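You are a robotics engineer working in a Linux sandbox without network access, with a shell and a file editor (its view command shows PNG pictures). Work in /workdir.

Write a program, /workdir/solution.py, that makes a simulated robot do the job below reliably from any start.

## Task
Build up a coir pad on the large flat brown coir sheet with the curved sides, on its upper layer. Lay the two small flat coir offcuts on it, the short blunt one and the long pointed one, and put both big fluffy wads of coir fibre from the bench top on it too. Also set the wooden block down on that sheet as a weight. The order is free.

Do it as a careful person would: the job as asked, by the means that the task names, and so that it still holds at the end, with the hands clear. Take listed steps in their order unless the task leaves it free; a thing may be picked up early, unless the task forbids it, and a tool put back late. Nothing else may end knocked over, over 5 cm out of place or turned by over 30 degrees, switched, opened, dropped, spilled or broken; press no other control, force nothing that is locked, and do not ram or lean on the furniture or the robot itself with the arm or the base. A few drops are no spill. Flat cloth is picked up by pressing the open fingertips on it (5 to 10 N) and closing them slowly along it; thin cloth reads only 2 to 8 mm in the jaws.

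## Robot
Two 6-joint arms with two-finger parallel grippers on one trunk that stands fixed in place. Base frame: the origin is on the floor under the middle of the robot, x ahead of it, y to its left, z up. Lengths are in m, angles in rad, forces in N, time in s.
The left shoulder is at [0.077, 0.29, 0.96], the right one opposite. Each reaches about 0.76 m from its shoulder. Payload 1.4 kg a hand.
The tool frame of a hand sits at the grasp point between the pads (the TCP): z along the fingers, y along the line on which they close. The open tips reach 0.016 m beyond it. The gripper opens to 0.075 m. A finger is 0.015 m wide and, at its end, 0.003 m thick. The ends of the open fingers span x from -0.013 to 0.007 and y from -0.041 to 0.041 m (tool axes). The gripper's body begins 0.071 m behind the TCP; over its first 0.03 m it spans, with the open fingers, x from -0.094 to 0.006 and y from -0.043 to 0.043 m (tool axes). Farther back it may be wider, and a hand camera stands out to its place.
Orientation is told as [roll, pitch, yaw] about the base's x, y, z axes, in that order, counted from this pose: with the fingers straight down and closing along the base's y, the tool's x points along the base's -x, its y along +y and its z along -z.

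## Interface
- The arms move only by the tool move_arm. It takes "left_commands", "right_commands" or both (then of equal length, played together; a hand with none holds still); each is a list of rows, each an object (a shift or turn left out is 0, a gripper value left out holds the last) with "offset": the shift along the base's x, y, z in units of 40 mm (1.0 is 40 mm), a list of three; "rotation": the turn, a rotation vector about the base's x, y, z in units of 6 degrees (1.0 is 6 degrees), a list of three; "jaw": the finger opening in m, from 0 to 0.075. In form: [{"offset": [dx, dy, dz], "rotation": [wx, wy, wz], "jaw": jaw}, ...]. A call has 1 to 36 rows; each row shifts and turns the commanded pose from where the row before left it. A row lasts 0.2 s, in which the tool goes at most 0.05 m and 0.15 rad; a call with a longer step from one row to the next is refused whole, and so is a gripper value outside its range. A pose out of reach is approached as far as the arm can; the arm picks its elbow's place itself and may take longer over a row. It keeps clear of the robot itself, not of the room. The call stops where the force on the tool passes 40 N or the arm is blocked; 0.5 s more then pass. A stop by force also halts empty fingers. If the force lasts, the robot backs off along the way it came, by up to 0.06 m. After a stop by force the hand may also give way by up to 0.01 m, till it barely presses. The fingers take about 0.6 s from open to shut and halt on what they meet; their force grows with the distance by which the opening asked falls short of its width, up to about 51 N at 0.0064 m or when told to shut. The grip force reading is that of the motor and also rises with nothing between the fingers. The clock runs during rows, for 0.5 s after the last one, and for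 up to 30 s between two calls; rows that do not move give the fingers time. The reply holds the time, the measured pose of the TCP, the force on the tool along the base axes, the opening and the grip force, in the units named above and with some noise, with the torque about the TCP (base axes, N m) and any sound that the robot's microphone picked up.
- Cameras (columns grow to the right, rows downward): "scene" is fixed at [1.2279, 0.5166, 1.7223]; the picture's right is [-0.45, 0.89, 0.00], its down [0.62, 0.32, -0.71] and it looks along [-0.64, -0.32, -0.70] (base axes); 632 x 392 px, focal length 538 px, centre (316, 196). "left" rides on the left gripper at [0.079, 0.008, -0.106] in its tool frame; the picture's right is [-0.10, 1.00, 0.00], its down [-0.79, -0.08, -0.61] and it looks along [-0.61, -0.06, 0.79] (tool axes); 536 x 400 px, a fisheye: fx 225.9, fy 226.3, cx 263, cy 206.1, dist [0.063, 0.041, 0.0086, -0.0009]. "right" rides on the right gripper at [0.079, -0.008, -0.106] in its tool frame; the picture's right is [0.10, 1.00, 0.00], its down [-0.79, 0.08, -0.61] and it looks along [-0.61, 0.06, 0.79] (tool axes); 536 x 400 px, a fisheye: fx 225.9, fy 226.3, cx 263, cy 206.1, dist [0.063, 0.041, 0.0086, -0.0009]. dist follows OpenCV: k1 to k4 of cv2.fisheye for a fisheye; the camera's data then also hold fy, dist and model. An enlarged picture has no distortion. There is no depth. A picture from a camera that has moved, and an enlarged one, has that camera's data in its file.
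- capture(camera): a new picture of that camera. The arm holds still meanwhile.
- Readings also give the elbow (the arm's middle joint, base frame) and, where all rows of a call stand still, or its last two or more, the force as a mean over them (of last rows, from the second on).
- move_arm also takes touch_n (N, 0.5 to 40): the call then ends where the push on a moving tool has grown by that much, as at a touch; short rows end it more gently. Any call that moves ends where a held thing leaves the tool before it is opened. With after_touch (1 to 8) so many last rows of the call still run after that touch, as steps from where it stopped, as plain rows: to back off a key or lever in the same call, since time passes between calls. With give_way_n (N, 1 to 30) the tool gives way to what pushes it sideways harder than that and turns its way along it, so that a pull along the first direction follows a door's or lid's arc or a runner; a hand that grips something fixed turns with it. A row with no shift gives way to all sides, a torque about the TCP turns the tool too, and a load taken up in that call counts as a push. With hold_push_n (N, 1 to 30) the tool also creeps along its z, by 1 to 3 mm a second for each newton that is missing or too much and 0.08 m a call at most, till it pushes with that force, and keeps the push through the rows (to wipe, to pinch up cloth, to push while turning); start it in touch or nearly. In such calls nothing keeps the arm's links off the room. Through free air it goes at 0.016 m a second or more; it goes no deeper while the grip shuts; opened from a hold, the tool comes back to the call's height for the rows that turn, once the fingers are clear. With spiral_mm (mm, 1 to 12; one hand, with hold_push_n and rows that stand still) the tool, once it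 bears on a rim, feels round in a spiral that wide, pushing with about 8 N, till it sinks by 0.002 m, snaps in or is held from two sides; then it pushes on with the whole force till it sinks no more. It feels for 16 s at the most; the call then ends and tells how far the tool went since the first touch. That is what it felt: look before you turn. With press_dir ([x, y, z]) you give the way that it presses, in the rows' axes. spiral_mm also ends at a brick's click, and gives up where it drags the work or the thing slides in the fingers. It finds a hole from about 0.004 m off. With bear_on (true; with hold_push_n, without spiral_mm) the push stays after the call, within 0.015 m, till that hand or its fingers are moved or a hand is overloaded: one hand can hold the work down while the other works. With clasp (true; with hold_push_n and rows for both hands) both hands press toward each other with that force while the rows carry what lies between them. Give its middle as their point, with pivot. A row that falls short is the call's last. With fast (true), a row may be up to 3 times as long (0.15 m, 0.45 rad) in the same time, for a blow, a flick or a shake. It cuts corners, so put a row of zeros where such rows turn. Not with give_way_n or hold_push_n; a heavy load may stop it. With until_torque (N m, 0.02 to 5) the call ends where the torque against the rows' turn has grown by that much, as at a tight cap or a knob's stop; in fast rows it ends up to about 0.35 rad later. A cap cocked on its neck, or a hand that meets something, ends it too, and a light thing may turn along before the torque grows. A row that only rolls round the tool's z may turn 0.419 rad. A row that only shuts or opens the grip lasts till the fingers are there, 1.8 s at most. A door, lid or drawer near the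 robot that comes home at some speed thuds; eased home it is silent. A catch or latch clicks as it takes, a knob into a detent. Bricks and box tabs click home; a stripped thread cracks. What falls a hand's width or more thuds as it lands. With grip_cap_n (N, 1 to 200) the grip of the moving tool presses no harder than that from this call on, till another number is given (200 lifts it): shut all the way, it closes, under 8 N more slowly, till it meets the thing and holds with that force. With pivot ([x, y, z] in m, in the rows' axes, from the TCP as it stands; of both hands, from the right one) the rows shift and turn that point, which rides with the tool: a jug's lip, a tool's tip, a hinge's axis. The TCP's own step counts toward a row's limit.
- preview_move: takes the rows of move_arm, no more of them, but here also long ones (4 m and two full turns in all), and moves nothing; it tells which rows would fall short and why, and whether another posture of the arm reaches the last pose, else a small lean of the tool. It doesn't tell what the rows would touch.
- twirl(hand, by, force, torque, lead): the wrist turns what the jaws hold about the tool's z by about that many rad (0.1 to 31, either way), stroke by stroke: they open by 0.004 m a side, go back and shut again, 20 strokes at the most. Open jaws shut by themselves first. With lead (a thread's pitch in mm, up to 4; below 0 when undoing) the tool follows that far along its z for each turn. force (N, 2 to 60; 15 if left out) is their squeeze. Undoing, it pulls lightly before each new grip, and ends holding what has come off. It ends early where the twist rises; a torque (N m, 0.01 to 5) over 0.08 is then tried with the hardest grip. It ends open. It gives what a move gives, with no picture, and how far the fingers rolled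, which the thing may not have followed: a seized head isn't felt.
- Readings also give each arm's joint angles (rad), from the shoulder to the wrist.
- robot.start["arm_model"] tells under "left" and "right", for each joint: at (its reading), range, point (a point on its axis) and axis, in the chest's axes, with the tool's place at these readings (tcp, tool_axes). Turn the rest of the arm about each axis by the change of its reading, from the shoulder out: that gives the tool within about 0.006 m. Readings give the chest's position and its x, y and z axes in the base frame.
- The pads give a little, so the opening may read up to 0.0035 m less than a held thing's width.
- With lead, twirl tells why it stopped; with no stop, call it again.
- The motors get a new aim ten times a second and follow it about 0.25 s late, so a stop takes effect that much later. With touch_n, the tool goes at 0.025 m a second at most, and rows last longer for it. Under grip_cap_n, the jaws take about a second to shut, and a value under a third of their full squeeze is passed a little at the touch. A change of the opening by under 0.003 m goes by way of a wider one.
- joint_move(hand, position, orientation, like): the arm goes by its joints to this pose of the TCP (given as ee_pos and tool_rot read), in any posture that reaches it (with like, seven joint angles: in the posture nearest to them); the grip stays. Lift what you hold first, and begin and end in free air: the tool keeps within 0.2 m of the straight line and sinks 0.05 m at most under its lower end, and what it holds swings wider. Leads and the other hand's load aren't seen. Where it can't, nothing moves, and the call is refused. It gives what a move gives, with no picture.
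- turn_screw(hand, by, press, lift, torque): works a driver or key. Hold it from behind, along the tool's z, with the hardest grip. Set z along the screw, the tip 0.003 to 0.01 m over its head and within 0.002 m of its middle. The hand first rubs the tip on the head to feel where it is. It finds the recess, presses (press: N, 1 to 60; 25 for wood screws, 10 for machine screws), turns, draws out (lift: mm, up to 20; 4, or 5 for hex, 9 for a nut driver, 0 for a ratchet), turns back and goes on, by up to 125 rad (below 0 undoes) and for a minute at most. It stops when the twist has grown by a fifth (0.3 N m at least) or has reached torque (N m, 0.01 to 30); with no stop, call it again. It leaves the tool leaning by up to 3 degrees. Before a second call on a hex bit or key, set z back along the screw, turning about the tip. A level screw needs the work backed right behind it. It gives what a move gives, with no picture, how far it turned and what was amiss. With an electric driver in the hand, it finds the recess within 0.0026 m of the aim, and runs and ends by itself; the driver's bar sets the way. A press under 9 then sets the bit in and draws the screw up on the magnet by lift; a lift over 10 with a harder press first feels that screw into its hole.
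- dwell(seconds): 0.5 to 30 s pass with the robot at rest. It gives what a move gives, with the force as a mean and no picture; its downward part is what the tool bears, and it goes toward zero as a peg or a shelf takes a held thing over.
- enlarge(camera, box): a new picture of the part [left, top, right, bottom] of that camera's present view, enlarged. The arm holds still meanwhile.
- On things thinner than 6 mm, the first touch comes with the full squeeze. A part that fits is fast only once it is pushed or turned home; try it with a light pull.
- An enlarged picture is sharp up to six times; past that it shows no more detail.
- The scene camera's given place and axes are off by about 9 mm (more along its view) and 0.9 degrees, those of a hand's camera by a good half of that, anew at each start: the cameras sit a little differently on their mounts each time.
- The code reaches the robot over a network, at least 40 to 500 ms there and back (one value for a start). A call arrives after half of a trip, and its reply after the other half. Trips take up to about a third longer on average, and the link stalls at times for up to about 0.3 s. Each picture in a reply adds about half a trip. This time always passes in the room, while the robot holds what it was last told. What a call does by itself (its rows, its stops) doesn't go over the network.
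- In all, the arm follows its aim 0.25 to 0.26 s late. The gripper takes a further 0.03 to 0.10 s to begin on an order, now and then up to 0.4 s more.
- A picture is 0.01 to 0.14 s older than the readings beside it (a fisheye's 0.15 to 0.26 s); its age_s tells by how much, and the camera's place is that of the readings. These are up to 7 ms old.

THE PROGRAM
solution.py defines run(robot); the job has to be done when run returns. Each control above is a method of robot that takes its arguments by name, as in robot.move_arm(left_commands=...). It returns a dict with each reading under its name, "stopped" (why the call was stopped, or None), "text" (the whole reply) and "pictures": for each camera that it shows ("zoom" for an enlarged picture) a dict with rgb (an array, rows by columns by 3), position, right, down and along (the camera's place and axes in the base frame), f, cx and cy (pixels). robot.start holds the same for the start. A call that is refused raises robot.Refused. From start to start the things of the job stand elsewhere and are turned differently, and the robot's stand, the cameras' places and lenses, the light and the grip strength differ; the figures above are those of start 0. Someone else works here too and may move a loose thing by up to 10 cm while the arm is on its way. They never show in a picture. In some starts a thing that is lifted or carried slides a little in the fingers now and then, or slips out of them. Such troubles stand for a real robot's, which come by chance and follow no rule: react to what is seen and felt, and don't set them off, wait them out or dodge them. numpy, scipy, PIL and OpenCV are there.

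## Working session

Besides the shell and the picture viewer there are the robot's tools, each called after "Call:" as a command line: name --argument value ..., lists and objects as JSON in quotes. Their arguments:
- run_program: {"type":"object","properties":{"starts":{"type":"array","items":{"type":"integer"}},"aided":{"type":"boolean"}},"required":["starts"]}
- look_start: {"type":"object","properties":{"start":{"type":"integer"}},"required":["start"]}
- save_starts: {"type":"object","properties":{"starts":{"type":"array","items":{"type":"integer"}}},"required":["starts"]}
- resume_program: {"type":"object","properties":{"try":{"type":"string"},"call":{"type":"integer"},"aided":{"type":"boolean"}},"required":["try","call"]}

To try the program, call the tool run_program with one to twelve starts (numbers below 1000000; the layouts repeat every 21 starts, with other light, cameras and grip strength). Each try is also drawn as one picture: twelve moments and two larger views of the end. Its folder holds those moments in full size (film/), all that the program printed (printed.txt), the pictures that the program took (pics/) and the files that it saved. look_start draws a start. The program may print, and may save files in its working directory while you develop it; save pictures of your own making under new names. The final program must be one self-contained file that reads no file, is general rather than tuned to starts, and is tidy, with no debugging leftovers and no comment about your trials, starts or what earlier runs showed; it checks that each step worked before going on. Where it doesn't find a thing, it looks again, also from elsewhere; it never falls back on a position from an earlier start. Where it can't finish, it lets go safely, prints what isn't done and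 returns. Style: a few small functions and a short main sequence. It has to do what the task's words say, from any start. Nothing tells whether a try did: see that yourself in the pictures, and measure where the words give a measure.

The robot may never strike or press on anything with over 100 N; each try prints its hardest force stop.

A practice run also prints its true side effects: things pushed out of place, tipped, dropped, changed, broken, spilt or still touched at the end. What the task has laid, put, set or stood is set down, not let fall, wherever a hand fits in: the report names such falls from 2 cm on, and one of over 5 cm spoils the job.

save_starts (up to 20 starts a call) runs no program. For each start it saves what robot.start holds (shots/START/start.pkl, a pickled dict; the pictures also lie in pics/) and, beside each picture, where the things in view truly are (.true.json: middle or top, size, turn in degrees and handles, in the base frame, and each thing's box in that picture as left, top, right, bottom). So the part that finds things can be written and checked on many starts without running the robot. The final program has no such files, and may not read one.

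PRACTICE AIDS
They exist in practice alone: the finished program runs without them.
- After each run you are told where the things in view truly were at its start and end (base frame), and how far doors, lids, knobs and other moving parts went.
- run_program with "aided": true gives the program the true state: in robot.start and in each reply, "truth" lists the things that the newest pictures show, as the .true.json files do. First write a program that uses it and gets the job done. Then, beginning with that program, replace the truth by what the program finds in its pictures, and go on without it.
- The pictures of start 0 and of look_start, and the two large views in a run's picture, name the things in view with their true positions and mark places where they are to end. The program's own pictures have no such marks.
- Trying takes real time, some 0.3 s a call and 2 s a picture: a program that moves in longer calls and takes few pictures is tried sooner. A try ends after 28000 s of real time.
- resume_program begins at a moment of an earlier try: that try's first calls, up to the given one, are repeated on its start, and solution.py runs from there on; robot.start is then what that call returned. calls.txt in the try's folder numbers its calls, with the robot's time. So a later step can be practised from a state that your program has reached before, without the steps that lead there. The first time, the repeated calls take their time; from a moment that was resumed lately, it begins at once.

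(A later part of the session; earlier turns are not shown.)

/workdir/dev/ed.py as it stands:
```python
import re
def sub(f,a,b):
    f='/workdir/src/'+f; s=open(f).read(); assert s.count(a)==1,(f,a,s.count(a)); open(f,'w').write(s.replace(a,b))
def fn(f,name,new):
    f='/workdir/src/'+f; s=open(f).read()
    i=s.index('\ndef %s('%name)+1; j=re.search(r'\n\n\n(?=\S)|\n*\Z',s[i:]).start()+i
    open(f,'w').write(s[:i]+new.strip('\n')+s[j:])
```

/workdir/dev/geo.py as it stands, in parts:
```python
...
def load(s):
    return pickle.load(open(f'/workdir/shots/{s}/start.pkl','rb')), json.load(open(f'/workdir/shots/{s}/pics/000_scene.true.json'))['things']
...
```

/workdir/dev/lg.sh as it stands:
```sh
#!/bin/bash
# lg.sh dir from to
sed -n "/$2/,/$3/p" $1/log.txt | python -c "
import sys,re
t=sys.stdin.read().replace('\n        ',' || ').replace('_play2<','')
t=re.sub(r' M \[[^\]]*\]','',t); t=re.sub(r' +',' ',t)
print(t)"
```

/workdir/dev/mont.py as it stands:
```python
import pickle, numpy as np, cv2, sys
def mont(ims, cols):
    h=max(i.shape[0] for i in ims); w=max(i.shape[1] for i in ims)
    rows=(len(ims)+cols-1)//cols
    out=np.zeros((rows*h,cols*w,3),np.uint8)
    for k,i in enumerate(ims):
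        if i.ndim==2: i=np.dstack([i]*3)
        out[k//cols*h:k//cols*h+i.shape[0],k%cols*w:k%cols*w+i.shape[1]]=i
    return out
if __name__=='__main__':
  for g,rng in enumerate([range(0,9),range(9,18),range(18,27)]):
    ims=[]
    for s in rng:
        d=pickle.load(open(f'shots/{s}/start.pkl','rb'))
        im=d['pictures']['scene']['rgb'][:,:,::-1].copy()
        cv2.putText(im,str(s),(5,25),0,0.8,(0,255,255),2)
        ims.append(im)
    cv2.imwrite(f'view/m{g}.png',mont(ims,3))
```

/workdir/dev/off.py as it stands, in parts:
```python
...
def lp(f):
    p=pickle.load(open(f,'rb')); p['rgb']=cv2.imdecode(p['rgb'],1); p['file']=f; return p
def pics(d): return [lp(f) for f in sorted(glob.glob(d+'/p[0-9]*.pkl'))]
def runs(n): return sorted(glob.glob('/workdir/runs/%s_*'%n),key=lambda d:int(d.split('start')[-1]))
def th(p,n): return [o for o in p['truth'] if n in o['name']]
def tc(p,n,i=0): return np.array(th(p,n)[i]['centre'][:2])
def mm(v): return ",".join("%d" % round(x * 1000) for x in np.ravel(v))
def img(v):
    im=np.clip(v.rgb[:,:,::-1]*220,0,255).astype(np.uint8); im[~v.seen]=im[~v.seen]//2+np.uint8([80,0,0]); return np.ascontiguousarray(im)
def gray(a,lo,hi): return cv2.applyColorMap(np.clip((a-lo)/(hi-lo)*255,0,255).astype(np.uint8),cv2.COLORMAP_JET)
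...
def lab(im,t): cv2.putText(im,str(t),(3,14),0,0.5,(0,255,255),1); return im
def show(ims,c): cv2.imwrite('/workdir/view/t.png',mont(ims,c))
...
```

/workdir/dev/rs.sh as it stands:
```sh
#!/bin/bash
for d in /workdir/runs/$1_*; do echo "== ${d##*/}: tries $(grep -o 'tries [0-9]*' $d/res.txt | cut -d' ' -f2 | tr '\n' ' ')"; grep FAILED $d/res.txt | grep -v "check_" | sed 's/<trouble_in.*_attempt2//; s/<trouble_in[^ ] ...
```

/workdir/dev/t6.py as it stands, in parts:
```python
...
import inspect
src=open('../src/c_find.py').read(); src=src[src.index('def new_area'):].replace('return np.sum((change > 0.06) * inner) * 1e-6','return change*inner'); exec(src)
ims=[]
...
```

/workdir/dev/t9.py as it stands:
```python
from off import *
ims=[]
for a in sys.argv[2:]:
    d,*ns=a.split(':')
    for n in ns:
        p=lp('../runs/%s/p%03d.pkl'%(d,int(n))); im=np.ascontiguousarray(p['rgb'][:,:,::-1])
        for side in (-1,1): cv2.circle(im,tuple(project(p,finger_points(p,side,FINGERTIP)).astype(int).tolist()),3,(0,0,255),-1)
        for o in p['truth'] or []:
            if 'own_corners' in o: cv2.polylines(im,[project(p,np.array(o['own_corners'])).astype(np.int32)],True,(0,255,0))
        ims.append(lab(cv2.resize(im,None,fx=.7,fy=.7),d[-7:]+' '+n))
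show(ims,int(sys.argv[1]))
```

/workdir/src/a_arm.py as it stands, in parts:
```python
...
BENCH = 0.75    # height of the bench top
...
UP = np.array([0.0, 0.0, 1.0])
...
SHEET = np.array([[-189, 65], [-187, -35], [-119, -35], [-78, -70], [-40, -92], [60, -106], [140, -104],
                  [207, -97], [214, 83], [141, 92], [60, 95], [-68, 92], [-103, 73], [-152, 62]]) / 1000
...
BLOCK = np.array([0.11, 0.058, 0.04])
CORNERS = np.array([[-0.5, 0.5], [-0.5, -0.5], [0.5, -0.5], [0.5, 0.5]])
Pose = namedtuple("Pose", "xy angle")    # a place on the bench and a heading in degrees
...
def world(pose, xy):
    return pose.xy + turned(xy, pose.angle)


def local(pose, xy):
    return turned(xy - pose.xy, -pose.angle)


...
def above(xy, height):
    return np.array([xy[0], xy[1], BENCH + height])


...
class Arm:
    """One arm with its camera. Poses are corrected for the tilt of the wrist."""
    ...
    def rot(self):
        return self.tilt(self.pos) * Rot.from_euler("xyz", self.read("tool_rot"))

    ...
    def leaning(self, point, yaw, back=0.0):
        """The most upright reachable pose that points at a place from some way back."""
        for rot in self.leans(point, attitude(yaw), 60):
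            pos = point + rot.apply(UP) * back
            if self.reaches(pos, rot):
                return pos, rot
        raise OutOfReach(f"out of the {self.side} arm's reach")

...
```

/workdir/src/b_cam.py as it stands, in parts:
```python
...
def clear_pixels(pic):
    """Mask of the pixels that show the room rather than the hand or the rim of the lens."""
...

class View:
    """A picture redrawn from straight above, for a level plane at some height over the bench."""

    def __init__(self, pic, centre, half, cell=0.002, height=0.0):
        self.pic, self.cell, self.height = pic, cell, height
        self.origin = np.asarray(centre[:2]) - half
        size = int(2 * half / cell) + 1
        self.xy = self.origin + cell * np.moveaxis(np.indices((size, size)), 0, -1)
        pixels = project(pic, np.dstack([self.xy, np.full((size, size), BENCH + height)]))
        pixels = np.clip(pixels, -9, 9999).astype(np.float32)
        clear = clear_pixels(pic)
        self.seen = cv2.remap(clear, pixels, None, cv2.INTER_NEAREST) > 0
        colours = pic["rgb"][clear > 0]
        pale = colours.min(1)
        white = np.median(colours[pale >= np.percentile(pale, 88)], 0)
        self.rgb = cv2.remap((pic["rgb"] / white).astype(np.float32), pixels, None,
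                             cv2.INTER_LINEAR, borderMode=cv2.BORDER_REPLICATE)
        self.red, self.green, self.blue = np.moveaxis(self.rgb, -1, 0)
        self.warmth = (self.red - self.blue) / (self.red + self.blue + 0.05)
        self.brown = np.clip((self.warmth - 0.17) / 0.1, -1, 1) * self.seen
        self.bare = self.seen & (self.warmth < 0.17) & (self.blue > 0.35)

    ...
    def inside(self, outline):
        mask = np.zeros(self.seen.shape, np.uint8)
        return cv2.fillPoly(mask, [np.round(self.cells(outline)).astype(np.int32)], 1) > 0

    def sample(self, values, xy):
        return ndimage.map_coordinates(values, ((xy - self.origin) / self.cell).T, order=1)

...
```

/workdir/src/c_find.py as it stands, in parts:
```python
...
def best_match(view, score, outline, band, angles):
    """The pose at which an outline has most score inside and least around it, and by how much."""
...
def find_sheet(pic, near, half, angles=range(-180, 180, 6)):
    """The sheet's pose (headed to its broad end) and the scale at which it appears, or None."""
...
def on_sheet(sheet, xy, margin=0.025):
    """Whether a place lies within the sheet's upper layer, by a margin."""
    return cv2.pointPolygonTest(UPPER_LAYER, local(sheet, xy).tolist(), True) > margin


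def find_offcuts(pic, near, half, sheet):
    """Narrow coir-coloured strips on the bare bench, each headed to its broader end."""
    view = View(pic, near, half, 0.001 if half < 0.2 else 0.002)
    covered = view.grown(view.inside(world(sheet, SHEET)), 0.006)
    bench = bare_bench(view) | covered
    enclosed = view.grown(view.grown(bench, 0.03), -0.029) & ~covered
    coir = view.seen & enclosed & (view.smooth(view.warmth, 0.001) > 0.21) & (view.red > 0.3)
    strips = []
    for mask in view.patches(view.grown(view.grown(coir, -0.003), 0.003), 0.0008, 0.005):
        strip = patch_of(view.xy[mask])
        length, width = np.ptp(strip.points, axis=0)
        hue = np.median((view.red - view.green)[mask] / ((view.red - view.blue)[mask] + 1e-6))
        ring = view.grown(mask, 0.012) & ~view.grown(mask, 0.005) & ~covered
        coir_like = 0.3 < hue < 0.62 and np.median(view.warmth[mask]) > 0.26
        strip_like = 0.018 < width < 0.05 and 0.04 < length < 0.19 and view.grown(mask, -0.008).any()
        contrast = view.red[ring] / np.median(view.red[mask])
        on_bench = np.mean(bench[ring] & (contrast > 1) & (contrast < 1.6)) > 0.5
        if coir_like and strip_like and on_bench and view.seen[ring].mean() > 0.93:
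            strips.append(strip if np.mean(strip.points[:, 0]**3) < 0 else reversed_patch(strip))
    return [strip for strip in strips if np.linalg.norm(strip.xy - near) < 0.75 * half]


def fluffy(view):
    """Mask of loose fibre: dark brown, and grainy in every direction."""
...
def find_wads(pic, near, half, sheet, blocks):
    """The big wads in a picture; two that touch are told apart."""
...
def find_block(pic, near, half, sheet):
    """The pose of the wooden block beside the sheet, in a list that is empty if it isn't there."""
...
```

```bash
cd /workdir && dev/lg.sh runs/030_start58 'picture 10 ' 'picture 14 ' | grep -v level_fing | cut -c1-200 | sed 's/|| ply [^|]*//'; cut -c1-190 runs/030_start61/res.txt | sed 's/<trouble_in[^ ]*//' | tail -16; grep -n "picture" runs/030_start61/log.txt | sed -n '22,50p' | cut -d' ' -f2,3 | sed 's/_picture2<look<//' | tr '\n' ' '
```

```text
picture 10 _picture2<look<home_in
r move<pinch<lay_offcut 2 t 94.4 374,-298,810 [-74.3 3.2 -0.1] F [-2.0, 1.7, 2.5] g 0.0646 0.1 | narrow c 380,-300,751 low 751 
r move<pinch<lay_offcut 2 t 95.5 375,-300,780 [-74.2 3.1 -0. ] F [0.1, 0.4, 3.0] g 0.0646 0.0 | narrow c 380,-300,751 low 751 
r press<pinch<lay_offcut 10 t 98.2 375,-300,764 [-74.3 3.1 -0.1] F [-1.1, 0.6, 7.8] g 0.0646 0.0 | narrow c 380,-300,751 low 751 
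r press<pinch<lay_offcut 5 t 110.0 377,-298,760 [-74.1 -1.3 1.5] F [1.6, -2.3, 7.7] g 0.0646 0.1 | narrow c 381,-300,751 low 751 
r press<stroke<pinch 12 t 116.0 378,-297,761 [-74.1 -0.8 1.7] F [1.7, -1.4, 7.1] g 0.0277 2.0 | narrow c 381,-293,751 low 751 
r press<stroke<pinch 9 t 117.9 379,-296,762 [-74.3 -0.6 1.9] F [3.6, -0.9, -0.5] g 0.0182 0.1 stopped in row 4 (right hand): the held thing left the tool; the commanded pose is now the 
r press<stroke<pinch 6 t 121.8 383,-295,760 [-74.4 0.5 1.9] F [-2.5, -0.2, 7.4] g 0.0 42.6 | narrow c 381,-286,751 low 751 
r grip<_grip2<pinch 3 t 123.1 383,-295,760 [-74.4 0.5 1.9] F [-2.1, -1.3, 6.9] g 0.0 42.8 | narrow c 381,-286,751 low 751 
## FAILED p10 check<grip<_grip2<pinch<lay_offcut it is not in the fingers
r release<_release2<let_go 8 t 126.7 394,-292,763 [-74.7 3.1 2.5] F [3.0, 0.0, 6.9] g 0.0745 0.1 | narrow c 357,-292,751 low 751 
r move<via<rise 4 t 128.2 374,-294,841 [-74.4 -1.3 2.6] F [0.6, -0.2, -2.6] g 0.0749 0.0 | narrow c 351,-294,751 low 751 
r move<via<rise 1 t 129.1 392,-296,860 [-74.6 2.7 1.5] F [-2.8, 0.0, -1.5] g 0.0749 0.1 | narrow c 351,-294,751 low 751 
r move<travel<look 23 t 133.8 417,-99,959 [64.8 5.5 -1.3] F [-0.8, -1.5, -0.6] g 0.0749 0.0 REACH | pointed 403,-121,759 low 753 
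r move<travel<look 5 t 135.6 409,-66,969 [89.9 1.2 0. ] F [-4.4, -4.1, -2.4] g 0.0749 0.2 | pointed 403,-121,759 low 753 
picture 11 _picture2<look<view_sheet
## FAILED p11 check_offcut<trouble_in<attempt<_attempt2<work it is not to be seen on the sheet
r move<travel<look 7 t 139.3 334,-258,989 [90.1 0.5 -0.4] F [3.4, 2.7, 0.9] g 0.0749 0.0 | narrow c 351,-294,751 low 751 
picture 12 _picture2<look<search
r move<via<travel 23 t 146.2 348,-288,860 [-77.3 -6.4 1.5] F [2.1, 0.4, 0.4] g 0.0749 0.1 | narrow c 351,-294,751 low 751 
r move<via<travel 2 t 147.3 350,-289,859 [-78.6 -0.4 -0.4] F [4.3, -0.3, 1.5] g 0.0749 0.0 | narrow c 351,-294,751 low 751 
r move<travel<look 1 t 148.2 351,-288,839 [-78.6 1.2 -0.3] F [0.2, 0.3, 1.6] g 0.0749 0.0 | narrow c 351,-294,751 low 751 
picture 13 _picture2<look<home_in
r move<pinch<lay_offcut 2 t 150.9 346,-291,809 [-77.8 2.7 0.1] F [3.6, 1.2, -0.1] g 0.0646 0.0 | narrow c 351,-294,751 low 751 
r move<pinch<lay_offcut 1 t 151.8 343,-292,782 [-78. 2.7 0. ] F [1.0, 1.0, 2.9] g 0.0646 0.0 | narrow c 351,-294,751 low 751 
r move<pinch<lay_offcut 1 t 152.7 345,-292,779 [-77.7 3.2 0. ] F [-2.0, 1.2, 2.1] g 0.0646 0.0 | narrow c 351,-294,751 low 751 
r press<pinch<lay_offcut 10 t 155.4 346,-293,764 [-77.6 3.4 0.1] F [-1.2, 0.0, 8.8] g 0.0646 0.1 | narrow c 351,-293,751 low 751 
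r press<pinch<lay_offcut 5 t 167.1 349,-291,761 [-77.3 -1.2 1.3] F [1.7, -1.0, 8.5] g 0.0646 0.1 | narrow c 352,-293,751 low 751 
r press<stroke<pinch 12 t 173.3 350,-289,761 [-77.4 -0.9 1.4] F [1.1, -1.0, 7.0] g 0.03 1.7 | narrow c 353,-290,757 low 751 
r press<stroke<pinch 10 t 182.8 351,-289,761 [-77.4 -0.6 1.4] F [1.0, -1.0, 6.1] g 0.003 55.9 | narrow c 353,-290,758 low 751 
r grip<_grip2<pinch 3 t 184.1 351,-289,761 [-77.4 -0.6 1.4] F [1.7, -1.2, 7.6] g 0.003 56.2 | narrow c 353,-290,758 low 751 
## grip 0.003 351,-289,761 [-77. -1. 1.]
## FAILED p13 leaning<lay_offcut<trouble_in<attempt<_attempt2 out of the right arm's reach
r press<let_go<trouble_in 30 t 190.8 351,-289,761 [-77.4 -0.6 1.4] F [0.4, -0.5, 6.4] g 0.003 56.1 | narrow c 353,-290,758 low 751 
r press<let_go<trouble_in 30 t 197.6 351,-289,761 [-77.4 -0.6 1.4] F [0.7, 0.0, 6.7] g 0.003 56.0 | narrow c 353,-290,758 low 751 
## release 0.003 351,-289,761 [-77. -1. 1.]
r release<_release2<let_go 8 t 200.3 357,-288,762 [-77.9 0.8 1.5] F [1.7, 0.3, 7.8] g 0.0749 0.0 | narrow c 340,-292,756 low 751 
r move<via<rise 4 t 201.8 341,-290,846 [-77.6 -2.6 1.5] F [-0.1, -0.2, -1.6] g 0.0749 0.1 | narrow c 327,-295,761 low 751 
r move<via<rise 1 t 202.7 358,-291,861 [-78. 0.6 0.5] F [1.1, -0.3, -2.0] g 0.0749 0.0 | narrow c 327,-295,761 low 751 
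r move<travel<look 23 t 207.6 409,-88,963 [71.2 4.9 -1.5] F [-3.6, -2.3, -0.3] g 0.0749 0.0 REACH | pointed 403,-121,759 low 753 
r move<travel<look 4 t 209.1 406,-69,964 [89.9 2.1 0.9] F [5.1, 3.7, 2.1] g 0.0749 0.0 | pointed 403,-121,759 low 753 
picture 14 _picture2<look<view_sheet

   grip 0.0037 485,-289,766 [-73.   2.   1.]
   release 0.0037 388,-71,781 [ 1. -1. -0.]
lay_offcut2 tries 1 t 136.2 p13 ply 515,-79 0 | poi -4,-46,10 1.00 | nar -122,13,12 0.87 | wad -32,192,18 | wad 136,211,11 | blo 43,452,18 y89 t0
   calib left mount -3,0,3 sag [-1.   2.9 -2.1] lift -12
   grip 0.0115 494,91,773 [-65. -27. -22.]
   release 0.01 438,-55,790 [  1. -23. -21.]
put_wad1 tries 1 t 233.0 p26 ply 515,-79 0 | poi -4,-46,10 1.00 | nar -131,13,9 1.00 | wad -101,36,30 | wad 136,211,11 | blo 43,452,18 y89 t0
   grip 0.0096 642,105,772 [-16.  24. -36.]
   release 0.0059 601,-85,792 [-80.  27. -33.]
put_wad2 tries 1 t 310.6 p35 ply 511,-80 -0 | poi -5,-46,9 1.00 | nar -131,13,9 0.96 | wad -101,37,30 | wad 126,-6,13 | blo 46,453,18 y89 t0
   FAILED p40 choose<set_block it is not to be seen
   FAILED p41 check_block it is not to be seen on the sheet
   grip 0.0581 552,388,776 [-90.   0. -24.]
   release 0.0577 506,-74,787 [-69.   1. -26.]
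set_block1 tries 2 t 376.9 p45 ply 511,-80 -0 | poi 2,-61,6 1.00 | nar -136,11,10 0.99 | wad -111,40,30 | wad 126,-5,13 | blo 5,5,21 y109 t1
mend_pad1 tries 1 t 379.4 p46 ply 511,-80 -0 | poi 2,-61,6 1.00 | nar -136,11,10 0.99 | wad -111,40,30 | wad 126,-5,13 | blo 5,5,21 y109 t1
22 search 23 search 24 search 25 home_in 26 view_sheet 27 search 28 search 29 search 30 search 31 search 32 search 33 home_in 34 view_sheet 35 search 36 search 37 search 38 search 39 search 40 search 41 view_sheet 42 search 43 search 44 home_in 45 view_sheet 46 view_sheet 
```

```bash
cd /workdir/dev && cat > t14.py <<'EOF'
from off import *
ims=[]
for d in sum([runs(a) for a in sys.argv[1:]],[]):
    out=[]
    for p in pics(d):
        if p['side']!='left' or not('search' in p['who'] or 'home_in' in p['who']): continue
        pos,ax,_=p['hand']; c=(pos+ax[:,2]*(pos[2]-BENCH)/-ax[2,2])[:2]; b=tc(p,'block')
        if np.linalg.norm(c-b)>(0.15 if 'search' in p['who'] else 0.04): continue
        S=Pose(tc(p,'coir ply'),0); half=0.3 if 'search' in p['who'] else 0.18
        view = View(p, c, half, 0.002, BLOCK[2] / 2)
        fl=fluffy(view); other = fl | view.inside(world(S, SHEET)) | (view.warmth > 0.6)
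        score = np.where(view.bare, view.brown, np.maximum(view.brown, 0) * ~other)
        q,pose=best_match(view, score, CORNERS * (BLOCK[:2] + 0.006), 0.02, range(-90, 90, 6))
        m=view.inside(world(Pose(b,th(p,'block')[0]['yaw']),CORNERS*BLOCK[:2]))
        out.append('%.2f%s%s'%(q,'h' if half<0.2 else '','F' if fl[m].mean()>0.1 else ''))
        if q<1.3 and len(ims)<8:
            im=img(view); im[fl]=im[fl]*np.array([.6,1,.6]); ims+=[lab(im,p['file'][-16:]),gray(score,-1,1)]
    print(d[-7:],*out)
show(ims,4)
EOF
python t14.py 030
```

```text
start58 1.74 1.74 1.73 1.78h
start59 1.80 1.79 1.79 1.81h
start60 1.78 1.79 1.78 1.80h
start61 0.96 1.18 0.94 1.14 1.13 1.15 0.52 1.13 1.12 0.66 1.50 1.55h
start62 1.71 1.69 1.69 1.69h
start63 1.74 1.73 1.75 1.81h
start64 1.72 1.73 1.73 1.82h
start66 1.59 1.63 1.68 1.71h
start67 1.58 1.75 1.75 1.80h 1.74 1.81h
start68 1.49h
start70 1.38F 1.38 1.65 1.59h
start72 1.50h 1.75h 1.84 1.85h
```

View /workdir/view/t.png

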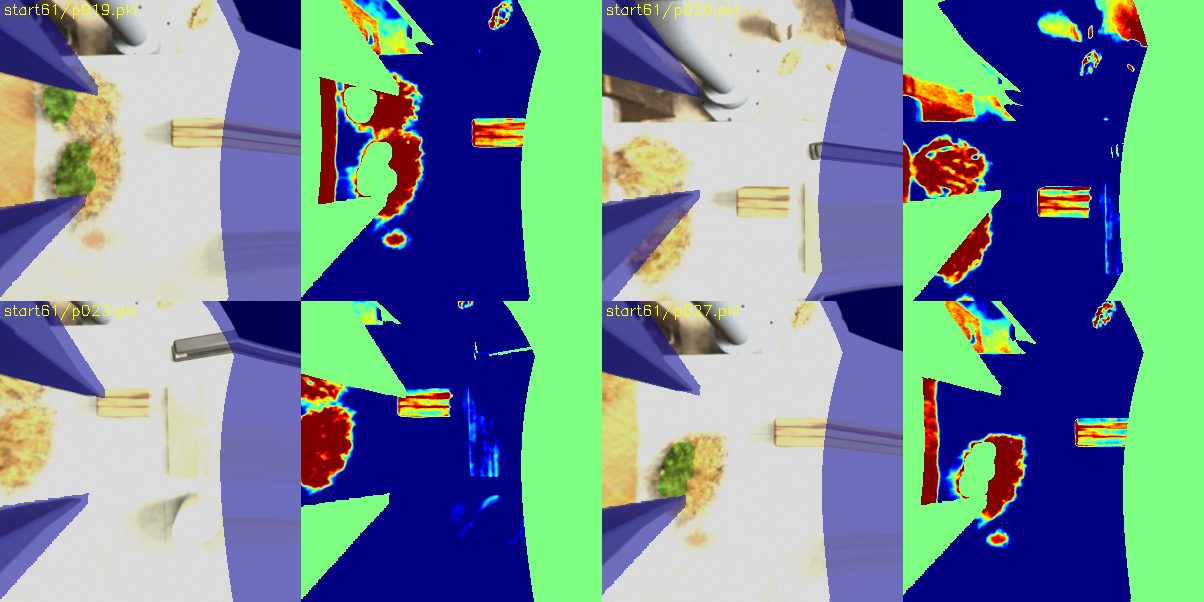

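```bash
cd /workdir/dev && python t9.py 4 030_start61:5:17:19:24:25:35:40:43 && cat > t.py <<'EOF'
from off import *
for d in runs('027')+runs('028')+runs('030'):
    P=pics(d); o=[]
    for s in ('right','left'):
        Q=[p for p in P if p['side']==s][:25]
        c=[np.mean(p['rgb'][clear_pixels(p)>0][:,0]>=253) for p in Q]; w=[np.percentile(p['rgb'][clear_pixels(p)>0].min(1),94) for p in Q]
        o.append('%s clip %.2f-%.2f w %d-%d'%(s[0],min(c),max(c),min(w),max(w)))
    print(d[-7:],*o)
EOF
python t.py
```

```text
_start3 r clip 0.00-0.00 w 110-127 l clip 0.00-0.12 w 153-197
_start5 r clip 0.00-0.00 w 140-158 l clip 0.00-0.03 w 163-190
_start9 r clip 0.00-0.00 w 141-175 l clip 0.00-0.05 w 158-188
start10 r clip 0.00-0.00 w 123-143 l clip 0.00-0.01 w 159-198
start19 r clip 0.02-0.38 w 231-254 l clip 0.00-0.04 w 179-217
start20 r clip 0.00-0.01 w 167-195 l clip 0.00-0.00 w 144-179
start42 r clip 0.00-0.00 w 134-159 l clip 0.00-0.01 w 164-187
start44 r clip 0.00-0.01 w 151-183 l clip 0.00-0.01 w 158-204
start48 r clip 0.00-0.01 w 127-148 l clip 0.00-0.00 w 176-222
start50 r clip 0.00-0.00 w 144-171 l clip 0.00-0.06 w 157-190
start53 r clip 0.00-0.19 w 181-211 l clip 0.00-0.33 w 185-228
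start54 r clip 0.00-0.08 w 165-200 l clip 0.00-0.00 w 135-171
start55 r clip 0.00-0.00 w 153-171 l clip 0.00-0.03 w 163-209
start57 r clip 0.01-0.37 w 184-225 l clip 0.00-0.04 w 145-181
start58 r clip 0.00-0.14 w 160-198 l clip 0.00-0.04 w 156-201
start59 r clip 0.00-0.03 w 174-205 l clip 0.00-0.00 w 138-207
start60 r clip 0.00-0.00 w 142-175 l clip 0.00-0.01 w 144-171
start61 r clip 0.00-0.13 w 183-225 l clip 0.45-0.71 w 255-255
start62 r clip 0.05-0.41 w 196-238 l clip 0.00-0.28 w 172-227
start63 r clip 0.00-0.27 w 176-210 l clip 0.00-0.00 w 155-191
start64 r clip 0.00-0.12 w 162-200 l clip 0.00-0.00 w 138-175
start66 r clip 0.00-0.00 w 147-185 l clip 0.00-0.38 w 184-243
start67 r clip 0.00-0.21 w 187-215 l clip 0.00-0.03 w 152-196
start68 r clip 0.01-0.31 w 198-235 l clip 0.00-0.40 w 196-224
start70 r clip 0.00-0.12 w 184-223 l clip 0.00-0.09 w 159-230
start72 r clip 0.00-0.04 w 163-194 l clip 0.00-0.18 w 164-221
```

View /workdir/view/t.png

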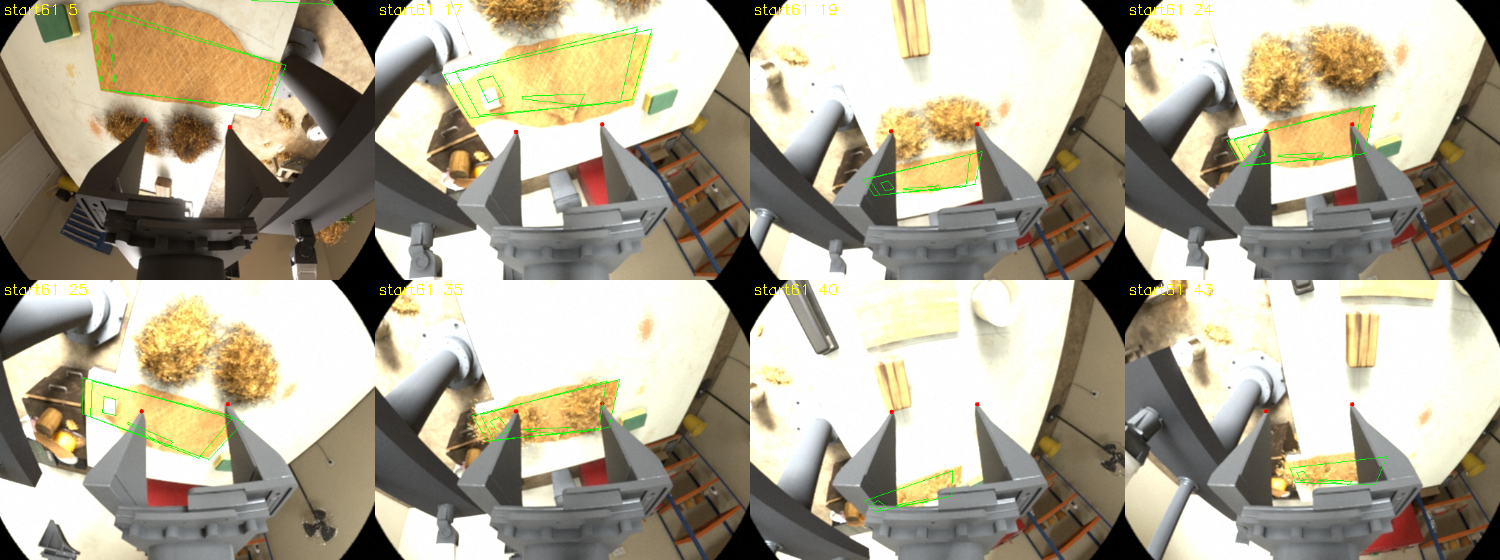

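Call:
save_starts --starts '[100,101,102,103,104,105,106,107,108,109,110,111,112,113,114,115,116,117,118,119]'

```text
shots/100: start.pkl, pics/000_scene.true.json, pics/000_right.true.json, pics/000_left.true.json
shots/101: start.pkl, pics/000_scene.true.json, pics/000_right.true.json, pics/000_left.true.json
shots/102: start.pkl, pics/000_scene.true.json, pics/000_right.true.json, pics/000_left.true.json
shots/103: start.pkl, pics/000_scene.true.json, pics/000_right.true.json, pics/000_left.true.json
shots/104: start.pkl, pics/000_scene.true.json, pics/000_right.true.json, pics/000_left.true.json
shots/105: start.pkl, pics/000_scene.true.json, pics/000_right.true.json, pics/000_left.true.json
shots/106: start.pkl, pics/000_scene.true.json, pics/000_right.true.json, pics/000_left.true.json
shots/107: start.pkl, pics/000_scene.true.json, pics/000_right.true.json, pics/000_left.true.json
shots/108: start.pkl, pics/000_scene.true.json, pics/000_right.true.json, pics/000_left.true.json
shots/109: start.pkl, pics/000_scene.true.json, pics/000_right.true.json, pics/000_left.true.json
shots/110: start.pkl, pics/000_scene.true.json, pics/000_right.true.json, pics/000_left.true.json
shots/111: start.pkl, pics/000_scene.true.json, pics/000_right.true.json, pics/000_left.true.json
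shots/112: start.pkl, pics/000_scene.true.json, pics/000_right.true.json, pics/000_left.true.json
shots/113: start.pkl, pics/000_scene.true.json, pics/000_right.true.json, pics/000_left.true.json
shots/114: start.pkl, pics/000_scene.true.json, pics/000_right.true.json, pics/000_left.true.json
shots/115: start.pkl, pics/000_scene.true.json, pics/000_right.true.json, pics/000_left.true.json
shots/116: start.pkl, pics/000_scene.true.json, pics/000_right.true.json, pics/000_left.true.json
shots/117: start.pkl, pics/000_scene.true.json, pics/000_right.true.json, pics/000_left.true.json
shots/118: start.pkl, pics/000_scene.true.json, pics/000_right.true.json, pics/000_left.true.json
shots/119: start.pkl, pics/000_scene.true.json, pics/000_right.true.json, pics/000_left.true.json
```

```bash
df -h /workdir | tail -1
```

```text
/dev/vda        252G  3.6G   78G   5% /
```

Call:
save_starts --starts '[61,62,120,121,122,123,124,125,126,127,128,129,130,131,132,133,134,135,136,137]'

```text
shots/61: start.pkl, pics/000_scene.true.json, pics/000_right.true.json, pics/000_left.true.json
shots/62: start.pkl, pics/000_scene.true.json, pics/000_right.true.json, pics/000_left.true.json
shots/120: start.pkl, pics/000_scene.true.json, pics/000_right.true.json, pics/000_left.true.json
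shots/121: start.pkl, pics/000_scene.true.json, pics/000_right.true.json, pics/000_left.true.json
shots/122: start.pkl, pics/000_scene.true.json, pics/000_right.true.json, pics/000_left.true.json
shots/123: start.pkl, pics/000_scene.true.json, pics/000_right.true.json, pics/000_left.true.json
shots/124: start.pkl, pics/000_scene.true.json, pics/000_right.true.json, pics/000_left.true.json
shots/125: start.pkl, pics/000_scene.true.json, pics/000_right.true.json, pics/000_left.true.json
shots/126: start.pkl, pics/000_scene.true.json, pics/000_right.true.json, pics/000_left.true.json
shots/127: start.pkl, pics/000_scene.true.json, pics/000_right.true.json, pics/000_left.true.json
shots/128: start.pkl, pics/000_scene.true.json, pics/000_right.true.json, pics/000_left.true.json
shots/129: start.pkl, pics/000_scene.true.json, pics/000_right.true.json, pics/000_left.true.json
shots/130: start.pkl, pics/000_scene.true.json, pics/000_right.true.json, pics/000_left.true.json
shots/131: start.pkl, pics/000_scene.true.json, pics/000_right.true.json, pics/000_left.true.json
shots/132: start.pkl, pics/000_scene.true.json, pics/000_right.true.json, pics/000_left.true.json
shots/133: start.pkl, pics/000_scene.true.json, pics/000_right.true.json, pics/000_left.true.json
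shots/134: start.pkl, pics/000_scene.true.json, pics/000_right.true.json, pics/000_left.true.json
shots/135: start.pkl, pics/000_scene.true.json, pics/000_right.true.json, pics/000_left.true.json
shots/136: start.pkl, pics/000_scene.true.json, pics/000_right.true.json, pics/000_left.true.json
shots/137: start.pkl, pics/000_scene.true.json, pics/000_right.true.json, pics/000_left.true.json
```

Call:
save_starts --starts '[138,139,140,141,142,143,144,145,146,147,148,149,150,151,152,153,154,155,156,157]'

```text
shots/138: start.pkl, pics/000_scene.true.json, pics/000_right.true.json, pics/000_left.true.json
shots/139: start.pkl, pics/000_scene.true.json, pics/000_right.true.json, pics/000_left.true.json
shots/140: start.pkl, pics/000_scene.true.json, pics/000_right.true.json, pics/000_left.true.json
shots/141: start.pkl, pics/000_scene.true.json, pics/000_right.true.json, pics/000_left.true.json
shots/142: start.pkl, pics/000_scene.true.json, pics/000_right.true.json, pics/000_left.true.json
shots/143: start.pkl, pics/000_scene.true.json, pics/000_right.true.json, pics/000_left.true.json
shots/144: start.pkl, pics/000_scene.true.json, pics/000_right.true.json, pics/000_left.true.json
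shots/145: start.pkl, pics/000_scene.true.json, pics/000_right.true.json, pics/000_left.true.json
shots/146: start.pkl, pics/000_scene.true.json, pics/000_right.true.json, pics/000_left.true.json
shots/147: start.pkl, pics/000_scene.true.json, pics/000_right.true.json, pics/000_left.true.json
shots/148: start.pkl, pics/000_scene.true.json, pics/000_right.true.json, pics/000_left.true.json
shots/149: start.pkl, pics/000_scene.true.json, pics/000_right.true.json, pics/000_left.true.json
shots/150: start.pkl, pics/000_scene.true.json, pics/000_right.true.json, pics/000_left.true.json
shots/151: start.pkl, pics/000_scene.true.json, pics/000_right.true.json, pics/000_left.true.json
shots/152: start.pkl, pics/000_scene.true.json, pics/000_right.true.json, pics/000_left.true.json
shots/153: start.pkl, pics/000_scene.true.json, pics/000_right.true.json, pics/000_left.true.json
shots/154: start.pkl, pics/000_scene.true.json, pics/000_right.true.json, pics/000_left.true.json
shots/155: start.pkl, pics/000_scene.true.json, pics/000_right.true.json, pics/000_left.true.json
shots/156: start.pkl, pics/000_scene.true.json, pics/000_right.true.json, pics/000_left.true.json
shots/157: start.pkl, pics/000_scene.true.json, pics/000_right.true.json, pics/000_left.true.json
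```

```bash
cd /workdir/dev && cat > t15.py <<'EOF'
from off import *
R=[]
for s in sorted(int(d.split('/')[-1]) for d in glob.glob('../shots/*')):
    d=pickle.load(open(f'../shots/{s}/start.pkl','rb'))
    for c in ('right','left','scene'):
        p=d['pictures'][c]; im=p['rgb']; a=(im[20:170,120:420] if c!='scene' else im[200:,:500]).reshape(-1,3).astype(float)
        pale=a.min(1); w=np.median(a[pale>=np.percentile(pale,88)],0)
        g=im[20:170,120:420,1].astype(np.float32); n=np.percentile(abs(cv2.Laplacian(g,cv2.CV_32F)),25)
        R.append((s,c,np.mean(a[:,0]>=252),w,n,im))
for c in ('right','left','scene'):
    Q=[r for r in R if r[1]==c]; print(c,len(Q))
    print(' bright',[(r[0],round(r[2],2),int(r[3].min())) for r in sorted(Q,key=lambda r:-r[2])[:6]])
    print(' dark',[(r[0],int(r[3].min())) for r in sorted(Q,key=lambda r:r[3].min())[:5]])
    S=sorted(Q,key=lambda r:r[3][0]/r[3][2]); print(' cast',[(r[0],round(r[3][0]/r[3][2],2)) for r in S[:3]+S[-3:]])
    S=sorted(Q,key=lambda r:-r[4]); print(' noise',[(r[0],round(float(r[4]),1)) for r in S[:4]],S[len(S)//2][4])
Q=[r for r in R if r[1]!='scene']
Q=sorted(Q,key=lambda r:-r[2])[:6]+sorted(Q,key=lambda r:r[3].min())[:2]+sorted(Q,key=lambda r:-r[4])[:2]
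show([lab(cv2.resize(r[5][:,:,::-1],None,fx=.5,fy=.5),'%d %s'%r[:2]) for r in Q],5)
EOF
python t15.py | sed 's/np.float64//g'
```

```text
right 100
 bright [(15, (0.45), 238), (62, (0.31), 217), (125, (0.23), 210), (26, (0.19), 204), (119, (0.18), 195), (103, (0.14), 214)]
 dark [(150, 105), (104, 117), (3, 125), (21, 128), (30, 131)]
 cast [(15, (1.07)), (19, (1.09)), (112, (1.14)), (3, (1.42)), (33, (1.45)), (21, (1.48))]
 noise [(2, 4.0), (116, 4.0), (146, 4.0), (149, 4.0)] 2.0
left 100
 bright [(61, (0.58), 255), (133, (0.32), 250), (143, (0.3), 222), (11, (0.27), 215), (18, (0.22), 221), (1, (0.22), 242)]
 dark [(124, 131), (34, 133), (111, 142), (153, 146), (31, 147)]
 cast [(61, (1.0)), (133, (1.02)), (1, (1.05)), (34, (1.44)), (124, (1.55)), (103, (1.58))]
 noise [(16, 4.0), (127, 4.0), (4, 3.0), (8, 3.0)] 2.0
scene 100
 bright [(108, (0.45), 238), (33, (0.34), 234), (115, (0.29), 252), (28, (0.24), 243), (135, (0.21), 184), (26, (0.2), 229)]
 dark [(109, 126), (3, 127), (102, 135), (130, 139), (11, 143)]
 cast [(131, (0.86)), (115, (1.01)), (28, (1.05)), (135, (1.39)), (125, (1.42)), (107, (1.42))]
 noise [(19, 4.0), (112, 4.0), (134, 4.0), (1, 3.0)] 2.0
```

View /workdir/view/t.png

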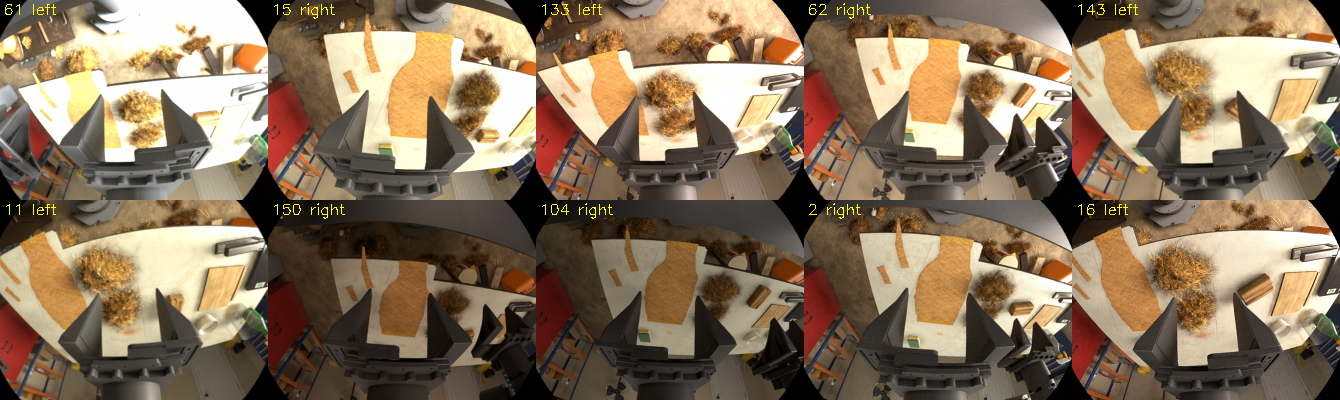

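```bash
cd /workdir/dev && cat > t16.py <<'EOF'
from off import *
from multiprocessing import Pool
LV=(0,110,270,320)
def gain(p,level,w):
    if not level: return p
    q=dict(p); q['rgb']=np.clip(p['rgb']*(level/w),0,255).astype(np.uint8); return q
def one(d):
  out=[]; P=pics(d)[:45]; S=None; cnt={}
  W={s:np.median([np.percentile(p['rgb'][clear_pixels(p)>0].min(1),94) for p in P if p['side']==s] or [1]) for s in('left','right')}
  for i,p in enumerate(P):
    if not p['truth']: continue
    pos,ax,_=p['hand']; c=(pos+ax[:,2]*(pos[2]-BENCH)/-ax[2,2])[:2]; half=0.3 if 'search' in p['who'] else 0.18
    if 'view_sheet' in p['who']:
        f=find_sheet(p,tc(p,'coir ply'),0.4,range(-12,13,6)); S=f[0] if f else S; kind='sheet'
    elif S is None or not ('search' in p['who'] or 'home_in' in p['who']): continue
    elif p['side']=='right': kind='offcut'
    elif local(S,c)[1]>0.3: kind='block'
    else: kind='wad'
    cnt[kind]=cnt.get(kind,0)+1
    if cnt[kind]>5: continue
    for lv in LV:
        q=gain(p,lv,W[p['side']])
        if kind=='sheet':
            g=find_sheet(q,S.xy,0.4,range(-12,13,6)); miss=int(not g or abs(g[1]-f[1])>0.015 or np.linalg.norm(g[0].xy-S.xy)>0.004); false=0
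        else:
            b=th(p,'block')[0]
            F={'offcut':lambda:find_offcuts(q,c,half,S),'block':lambda:find_block(q,c,half,S),'wad':lambda:find_wads(q,c,half,S,[Pose(np.array(b['centre'][:2]),b['yaw'])])}[kind]()
            T=[np.array(o['centre'][:2]) for o in th(p,kind)]
            miss=sum(not any(np.linalg.norm(s.xy-t)<0.04 for s in F) for t in T if np.linalg.norm(t-c)<(0.11 if half>0.2 else 0.04) and not on_sheet(S,t,0))
            false=sum(not any(np.linalg.norm(s.xy-t)<0.05 for t in T) for s in F)
        out.append((kind,lv,miss,false,p['file'][-20:]))
  return out
R=sum(Pool(2).map(one,[d for d in runs('030')+runs('029') if not d.endswith('58')]),[])
for k in('sheet','offcut','wad','block'):
    print(k,len([r for r in R if r[0]==k and r[1]==0]),[(lv,sum(r[2] for r in R if r[:2]==(k,lv)),sum(r[3] for r in R if r[:2]==(k,lv))) for lv in LV],[r[4] for r in R if r[:2]==(k,0) and (r[2] or r[3])])
EOF
time python t16.py; python - <<'EOF'
from ed import *
sub('b_cam.py','''class View:''','''def balanced(rgb, clear):
    """Colours as shares of the bench's white; a burnt-out red is judged from green and blue."""
    pale = rgb[clear].min(1)
    colours = (rgb / np.median(rgb[clear][pale >= np.percentile(pale, 88)], 0)).astype(np.float32)
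    red, green, blue = np.moveaxis(colours, -1, 0)
    colours[..., 0] = np.maximum(red, (2 * green - blue) * (rgb[..., 0] > 248))
    return colours


class View:''')
sub('b_cam.py','''        colours = pic["rgb"][clear > 0]
        pale = colours.min(1)
        white = np.median(colours[pale >= np.percentile(pale, 88)], 0)
        self.rgb = cv2.remap((pic["rgb"] / white).astype(np.float32), pixels, None,
''','''        self.rgb = cv2.remap(balanced(pic["rgb"], clear > 0), pixels, None,
''')
sub('c_find.py','''        contrast = view.red[ring] / np.median(view.red[mask])
        on_bench = np.mean(bench[ring] & (contrast > 1) & (contrast < 1.6)) > 0.5''','''        contrast = view.green[ring] / np.median(view.green[mask])
        on_bench = np.mean(bench[ring] & (contrast > 1.15) & (contrast < 2.2)) > 0.5''')
EOF
python t16.py; python t12.py | grep -v "^ \[\|^\[\["
```

```text
sheet 75 [(0, 0, 0), (110, 0, 0), (270, 0, 0), (320, 0, 0)] []
offcut 75 [(0, 0, 0), (110, 0, 0), (270, 44, 0), (320, 73, 6)] []
wad 75 [(0, 0, 11), (110, 0, 11), (270, 2, 3), (320, 12, 8)] ['030_start59/p027.pkl', '030_start60/p027.pkl', '030_start61/p032.pkl', '030_start62/p030.pkl', '030_start64/p027.pkl', '030_start66/p027.pkl', '030_start67/p027.pkl', '030_start70/p027.pkl', '029_start44/p027.pkl', '029_start50/p029.pkl', '029_start54/p027.pkl']
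block 65 [(0, 4, 0), (110, 4, 0), (270, 7, 0), (320, 8, 0)] ['030_start61/p019.pkl', '030_start61/p020.pkl', '030_start61/p023.pkl', '030_start61/p027.pkl']
sheet 75 [(0, 0, 0), (110, 0, 0), (270, 3, 0), (320, 0, 0)] []
offcut 75 [(0, 0, 0), (110, 0, 0), (270, 5, 0), (320, 42, 0)] []
wad 75 [(0, 0, 11), (110, 0, 11), (270, 0, 5), (320, 2, 4)] ['030_start59/p027.pkl', '030_start60/p027.pkl', '030_start61/p032.pkl', '030_start62/p030.pkl', '030_start64/p027.pkl', '030_start66/p027.pkl', '030_start67/p027.pkl', '030_start70/p027.pkl', '029_start44/p027.pkl', '029_start50/p029.pkl', '029_start54/p027.pkl']
block 65 [(0, 0, 0), (110, 4, 0), (270, 5, 0), (320, 7, 0)] []
81
128
real	0m41.346s
user	1m12.014s
sys	0m4.830s
```

```bash
cd /workdir/dev && cat > t.py <<'EOF'
from off import *
ims=[]
for f in ['030_start59/p027.pkl', '030_start60/p027.pkl', '030_start61/p032.pkl', '030_start62/p030.pkl', '030_start64/p027.pkl', '030_start66/p027.pkl', '030_start67/p027.pkl', '030_start70/p027.pkl', '029_start44/p027.pkl']:
    p=lp('../runs/'+f); pos,ax,_=p['hand']; c=(pos+ax[:,2]*(pos[2]-BENCH)/-ax[2,2])[:2]; S=Pose(tc(p,'coir ply'),0)
    W=find_wads(p,c,0.3,S,[]); print([(mm(local(S,w.xy)),on_sheet(S,w.xy)) for w in W],[mm(local(S,tc(p,'wad',i))) for i in(0,1)])
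    if len(ims)<2:
        v=View(p,c,0.3,0.002,0.02); im=img(v); fl=fluffy(v); im[fl]=im[fl]*np.array([.6,1,.6]); ims.append(im)
for f in ['030_start59/p006.pkl','030_start60/p006.pkl','030_start64/p006.pkl']:
    p=lp('../runs/'+f); pos,ax,_=p['hand']; c=(pos+ax[:,2]*(pos[2]-BENCH)/-ax[2,2])[:2]
    w=np.percentile(p['rgb'][clear_pixels(p)>0].min(1),94); p['rgb']=np.clip(p['rgb']*(320/w),0,255).astype(np.uint8)
    v=View(p,c,0.3); ims.append(img(v)); t=tc(p,'narrow'); print([v.sample(a,t[None])[0].round(2) for a in(v.red,v.green,v.blue,v.warmth)])
show(ims,5)
EOF
python t.py
```

```text
[('19,5', True)] ['-64,20', '121,-16']
[('45,18', True)] ['-69,24', '121,-10']
[('-48,8', True), ('123,210', False)] ['-101,36', '136,211']
[('34,14', True)] ['-67,10', '118,-4']
[('-29,37', True), ('98,26', True)] ['-79,26', '118,-6']
[('31,11', True)] ['-69,25', '122,-4']
[('47,18', True)] ['-61,27', '119,-8']
[('55,18', True)] ['-67,27', '122,-6']
[('3,22', True)] ['-63,12', '120,-2']
[np.float32(1.16), np.float32(0.8), np.float32(0.45), np.float32(0.43)]
[np.float32(1.46), np.float32(0.97), np.float32(0.47), np.float32(0.5)]
[np.float32(1.34), np.float32(0.9), np.float32(0.46), np.float32(0.48)]
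```

View /workdir/view/t.png

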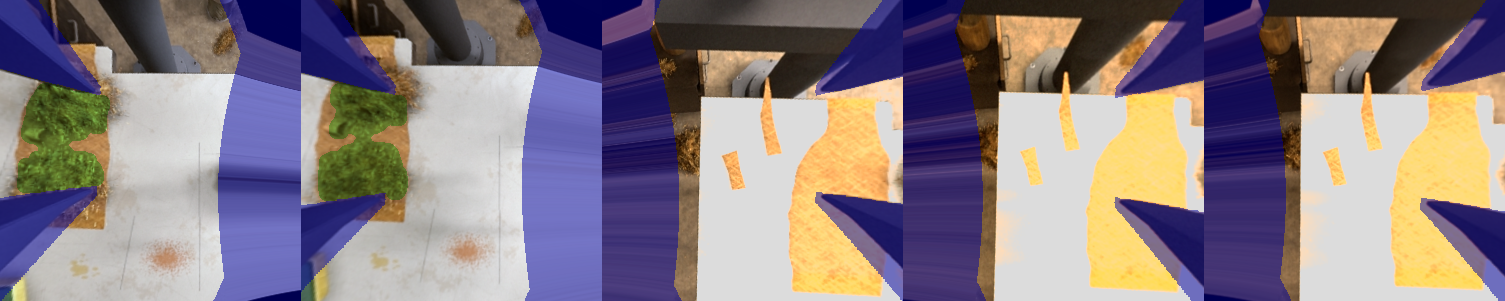

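```bash
cd /workdir/dev && python - <<'EOF'
from ed import *
sub('c_find.py','''        contrast = view.green[ring] / np.median(view.green[mask])
        on_bench = np.mean(bench[ring] & (contrast > 1.15) & (contrast < 2.2)) > 0.5''','''        contrast = view.blue[ring] / (np.median(view.blue[mask]) + 1e-6)
        on_bench = np.mean(bench[ring] & (contrast > 1.45) & (contrast < 3.5)) > 0.5''')
EOF
python t16.py | cut -c1-100; python t12.py | grep -v "^ \[\|^\[\["; cat > t.py <<'EOF'
from off import *
class R: start={}
a=Arm(R,'right')
for y in(-0.016,-0.116):
  for x in (0.24,0.25,0.26,0.27,0.28,0.29):
    o=[]
    for yaw in(-40,-20,0,20,40,60):
        try: pos,rot=a.leaning(above([x,y],0.03),yaw); o.append(round(np.degrees(np.arccos(rot.apply(UP)[2]))))
        except Failed: o.append(None)
    print(x,y,o)
EOF
python t.py; cd ..; grep -h -A1 "grip 0.003" runs/030_*/res.txt runs/029_*/res.txt | grep release | awk '{print $3,$4,$5,$6,$7}' | sort | head -40 | tr '\n' ';'; for d in runs/030_* runs/029_* runs/028_*; do grep lay_offcut2 $d/res.txt | cut -d'|' -f3; done | tr '\n' ';'
```

```text
sheet 75 [(0, 0, 0), (110, 0, 0), (270, 3, 0), (320, 0, 0)] []
offcut 75 [(0, 0, 0), (110, 0, 0), (270, 0, 0), (320, 3, 0)] []
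wad 75 [(0, 0, 11), (110, 0, 11), (270, 0, 5), (320, 2, 4)] ['030_start59/p027.pkl', '030_start60/p0
block 65 [(0, 0, 0), (110, 4, 0), (270, 5, 0), (320, 7, 0)] []
81
128
0.24 -0.016 [None, None, None, None, None, 0]
0.25 -0.016 [None, None, None, None, None, 0]
0.26 -0.016 [0, None, None, None, 0, 0]
277,-58,780 [-1. 0. -0.] ;279,-55,780 [-1. -0. 0.] ;280,-17,780 [-0. 0. -0.] ;280,-7,782 [-0. 0. 1.] ;281,-59,780 [-1. 0. -0.] ;327,-50,778 [-1. -0. 0.] ;327,-9,780 [-1. 1. -0.] ;332,-116,782 [-1. -0. -0.] ;383,-13,782 [-0. 0. -0.] ;388,-71,781 [ 1. -1. -0.];421,-128,782 [79. 0. 1.] ;423,-81,780 [79. 0. 0.] ;424,-90,780 [79. 0. 0.] ;425,-131,779 [79. -0. 0.] ;430,-141,780 [80. -0. 0.] ;477,-126,779 [79. -0. -0.] ;478,-189,777 [79. -0. -0.] ;479,-135,780 [79. 0. 0.] ;526,-94,780 [79. -8. -5.] ;528,-86,780 [80. -5. -4.] ;538,-137,780 [81. -6. -3.] ; nar -181,-223,-9 0.54 ; nar -127,18,11 0.80 ; nar -149,23,11 1.00 ; nar -122,13,12 0.87 ; nar -126,14,12 0.82 ; nar -148,24,9 1.00 ; nar -146,23,11 0.96 ; nar -138,28,9 1.00 ; nar -128,16,11 0.92 ; nar -131,17,11 0.82 ; nar -127,15,11 0.89 ; nar -134,13,13 0.85 ; nar -132,19,5 1.00 ; nar -126,18,11 0.80 ; nar -124,10,11 0.82 ; nar -133,15,11 0.87 ; nar -146,22,11 0.92 ; nar -129,13,11 0.92 ; nar -132,10,13 0.78 ; nar -124,15,11 0.87 ; nar -35,-221,-1 1.00 ; nar -130,5,9 1.00 ; nar -121,15,11 0.96 ; nar -128,20,13 0.89 ;/workdir/dev/t.py:8: RuntimeWarning: invalid value encountered in arccos
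  try: pos,rot=a.leaning(above([x,y],0.03),yaw); o.append(round(np.degrees(np.arccos(rot.apply(UP)[2]))))
Traceback (most recent call last):
  File "/workdir/dev/t.py", line 8, in <module>
    try: pos,rot=a.leaning(above([x,y],0.03),yaw); o.append(round(np.degrees(np.arccos(rot.apply(UP)[2]))))
                                                            ~~~~~^^^^^^^^^^^^^^^^^^^^^^^^^^^^^^^^^^^^^^^^^
ValueError: cannot convert float NaN to integer
```

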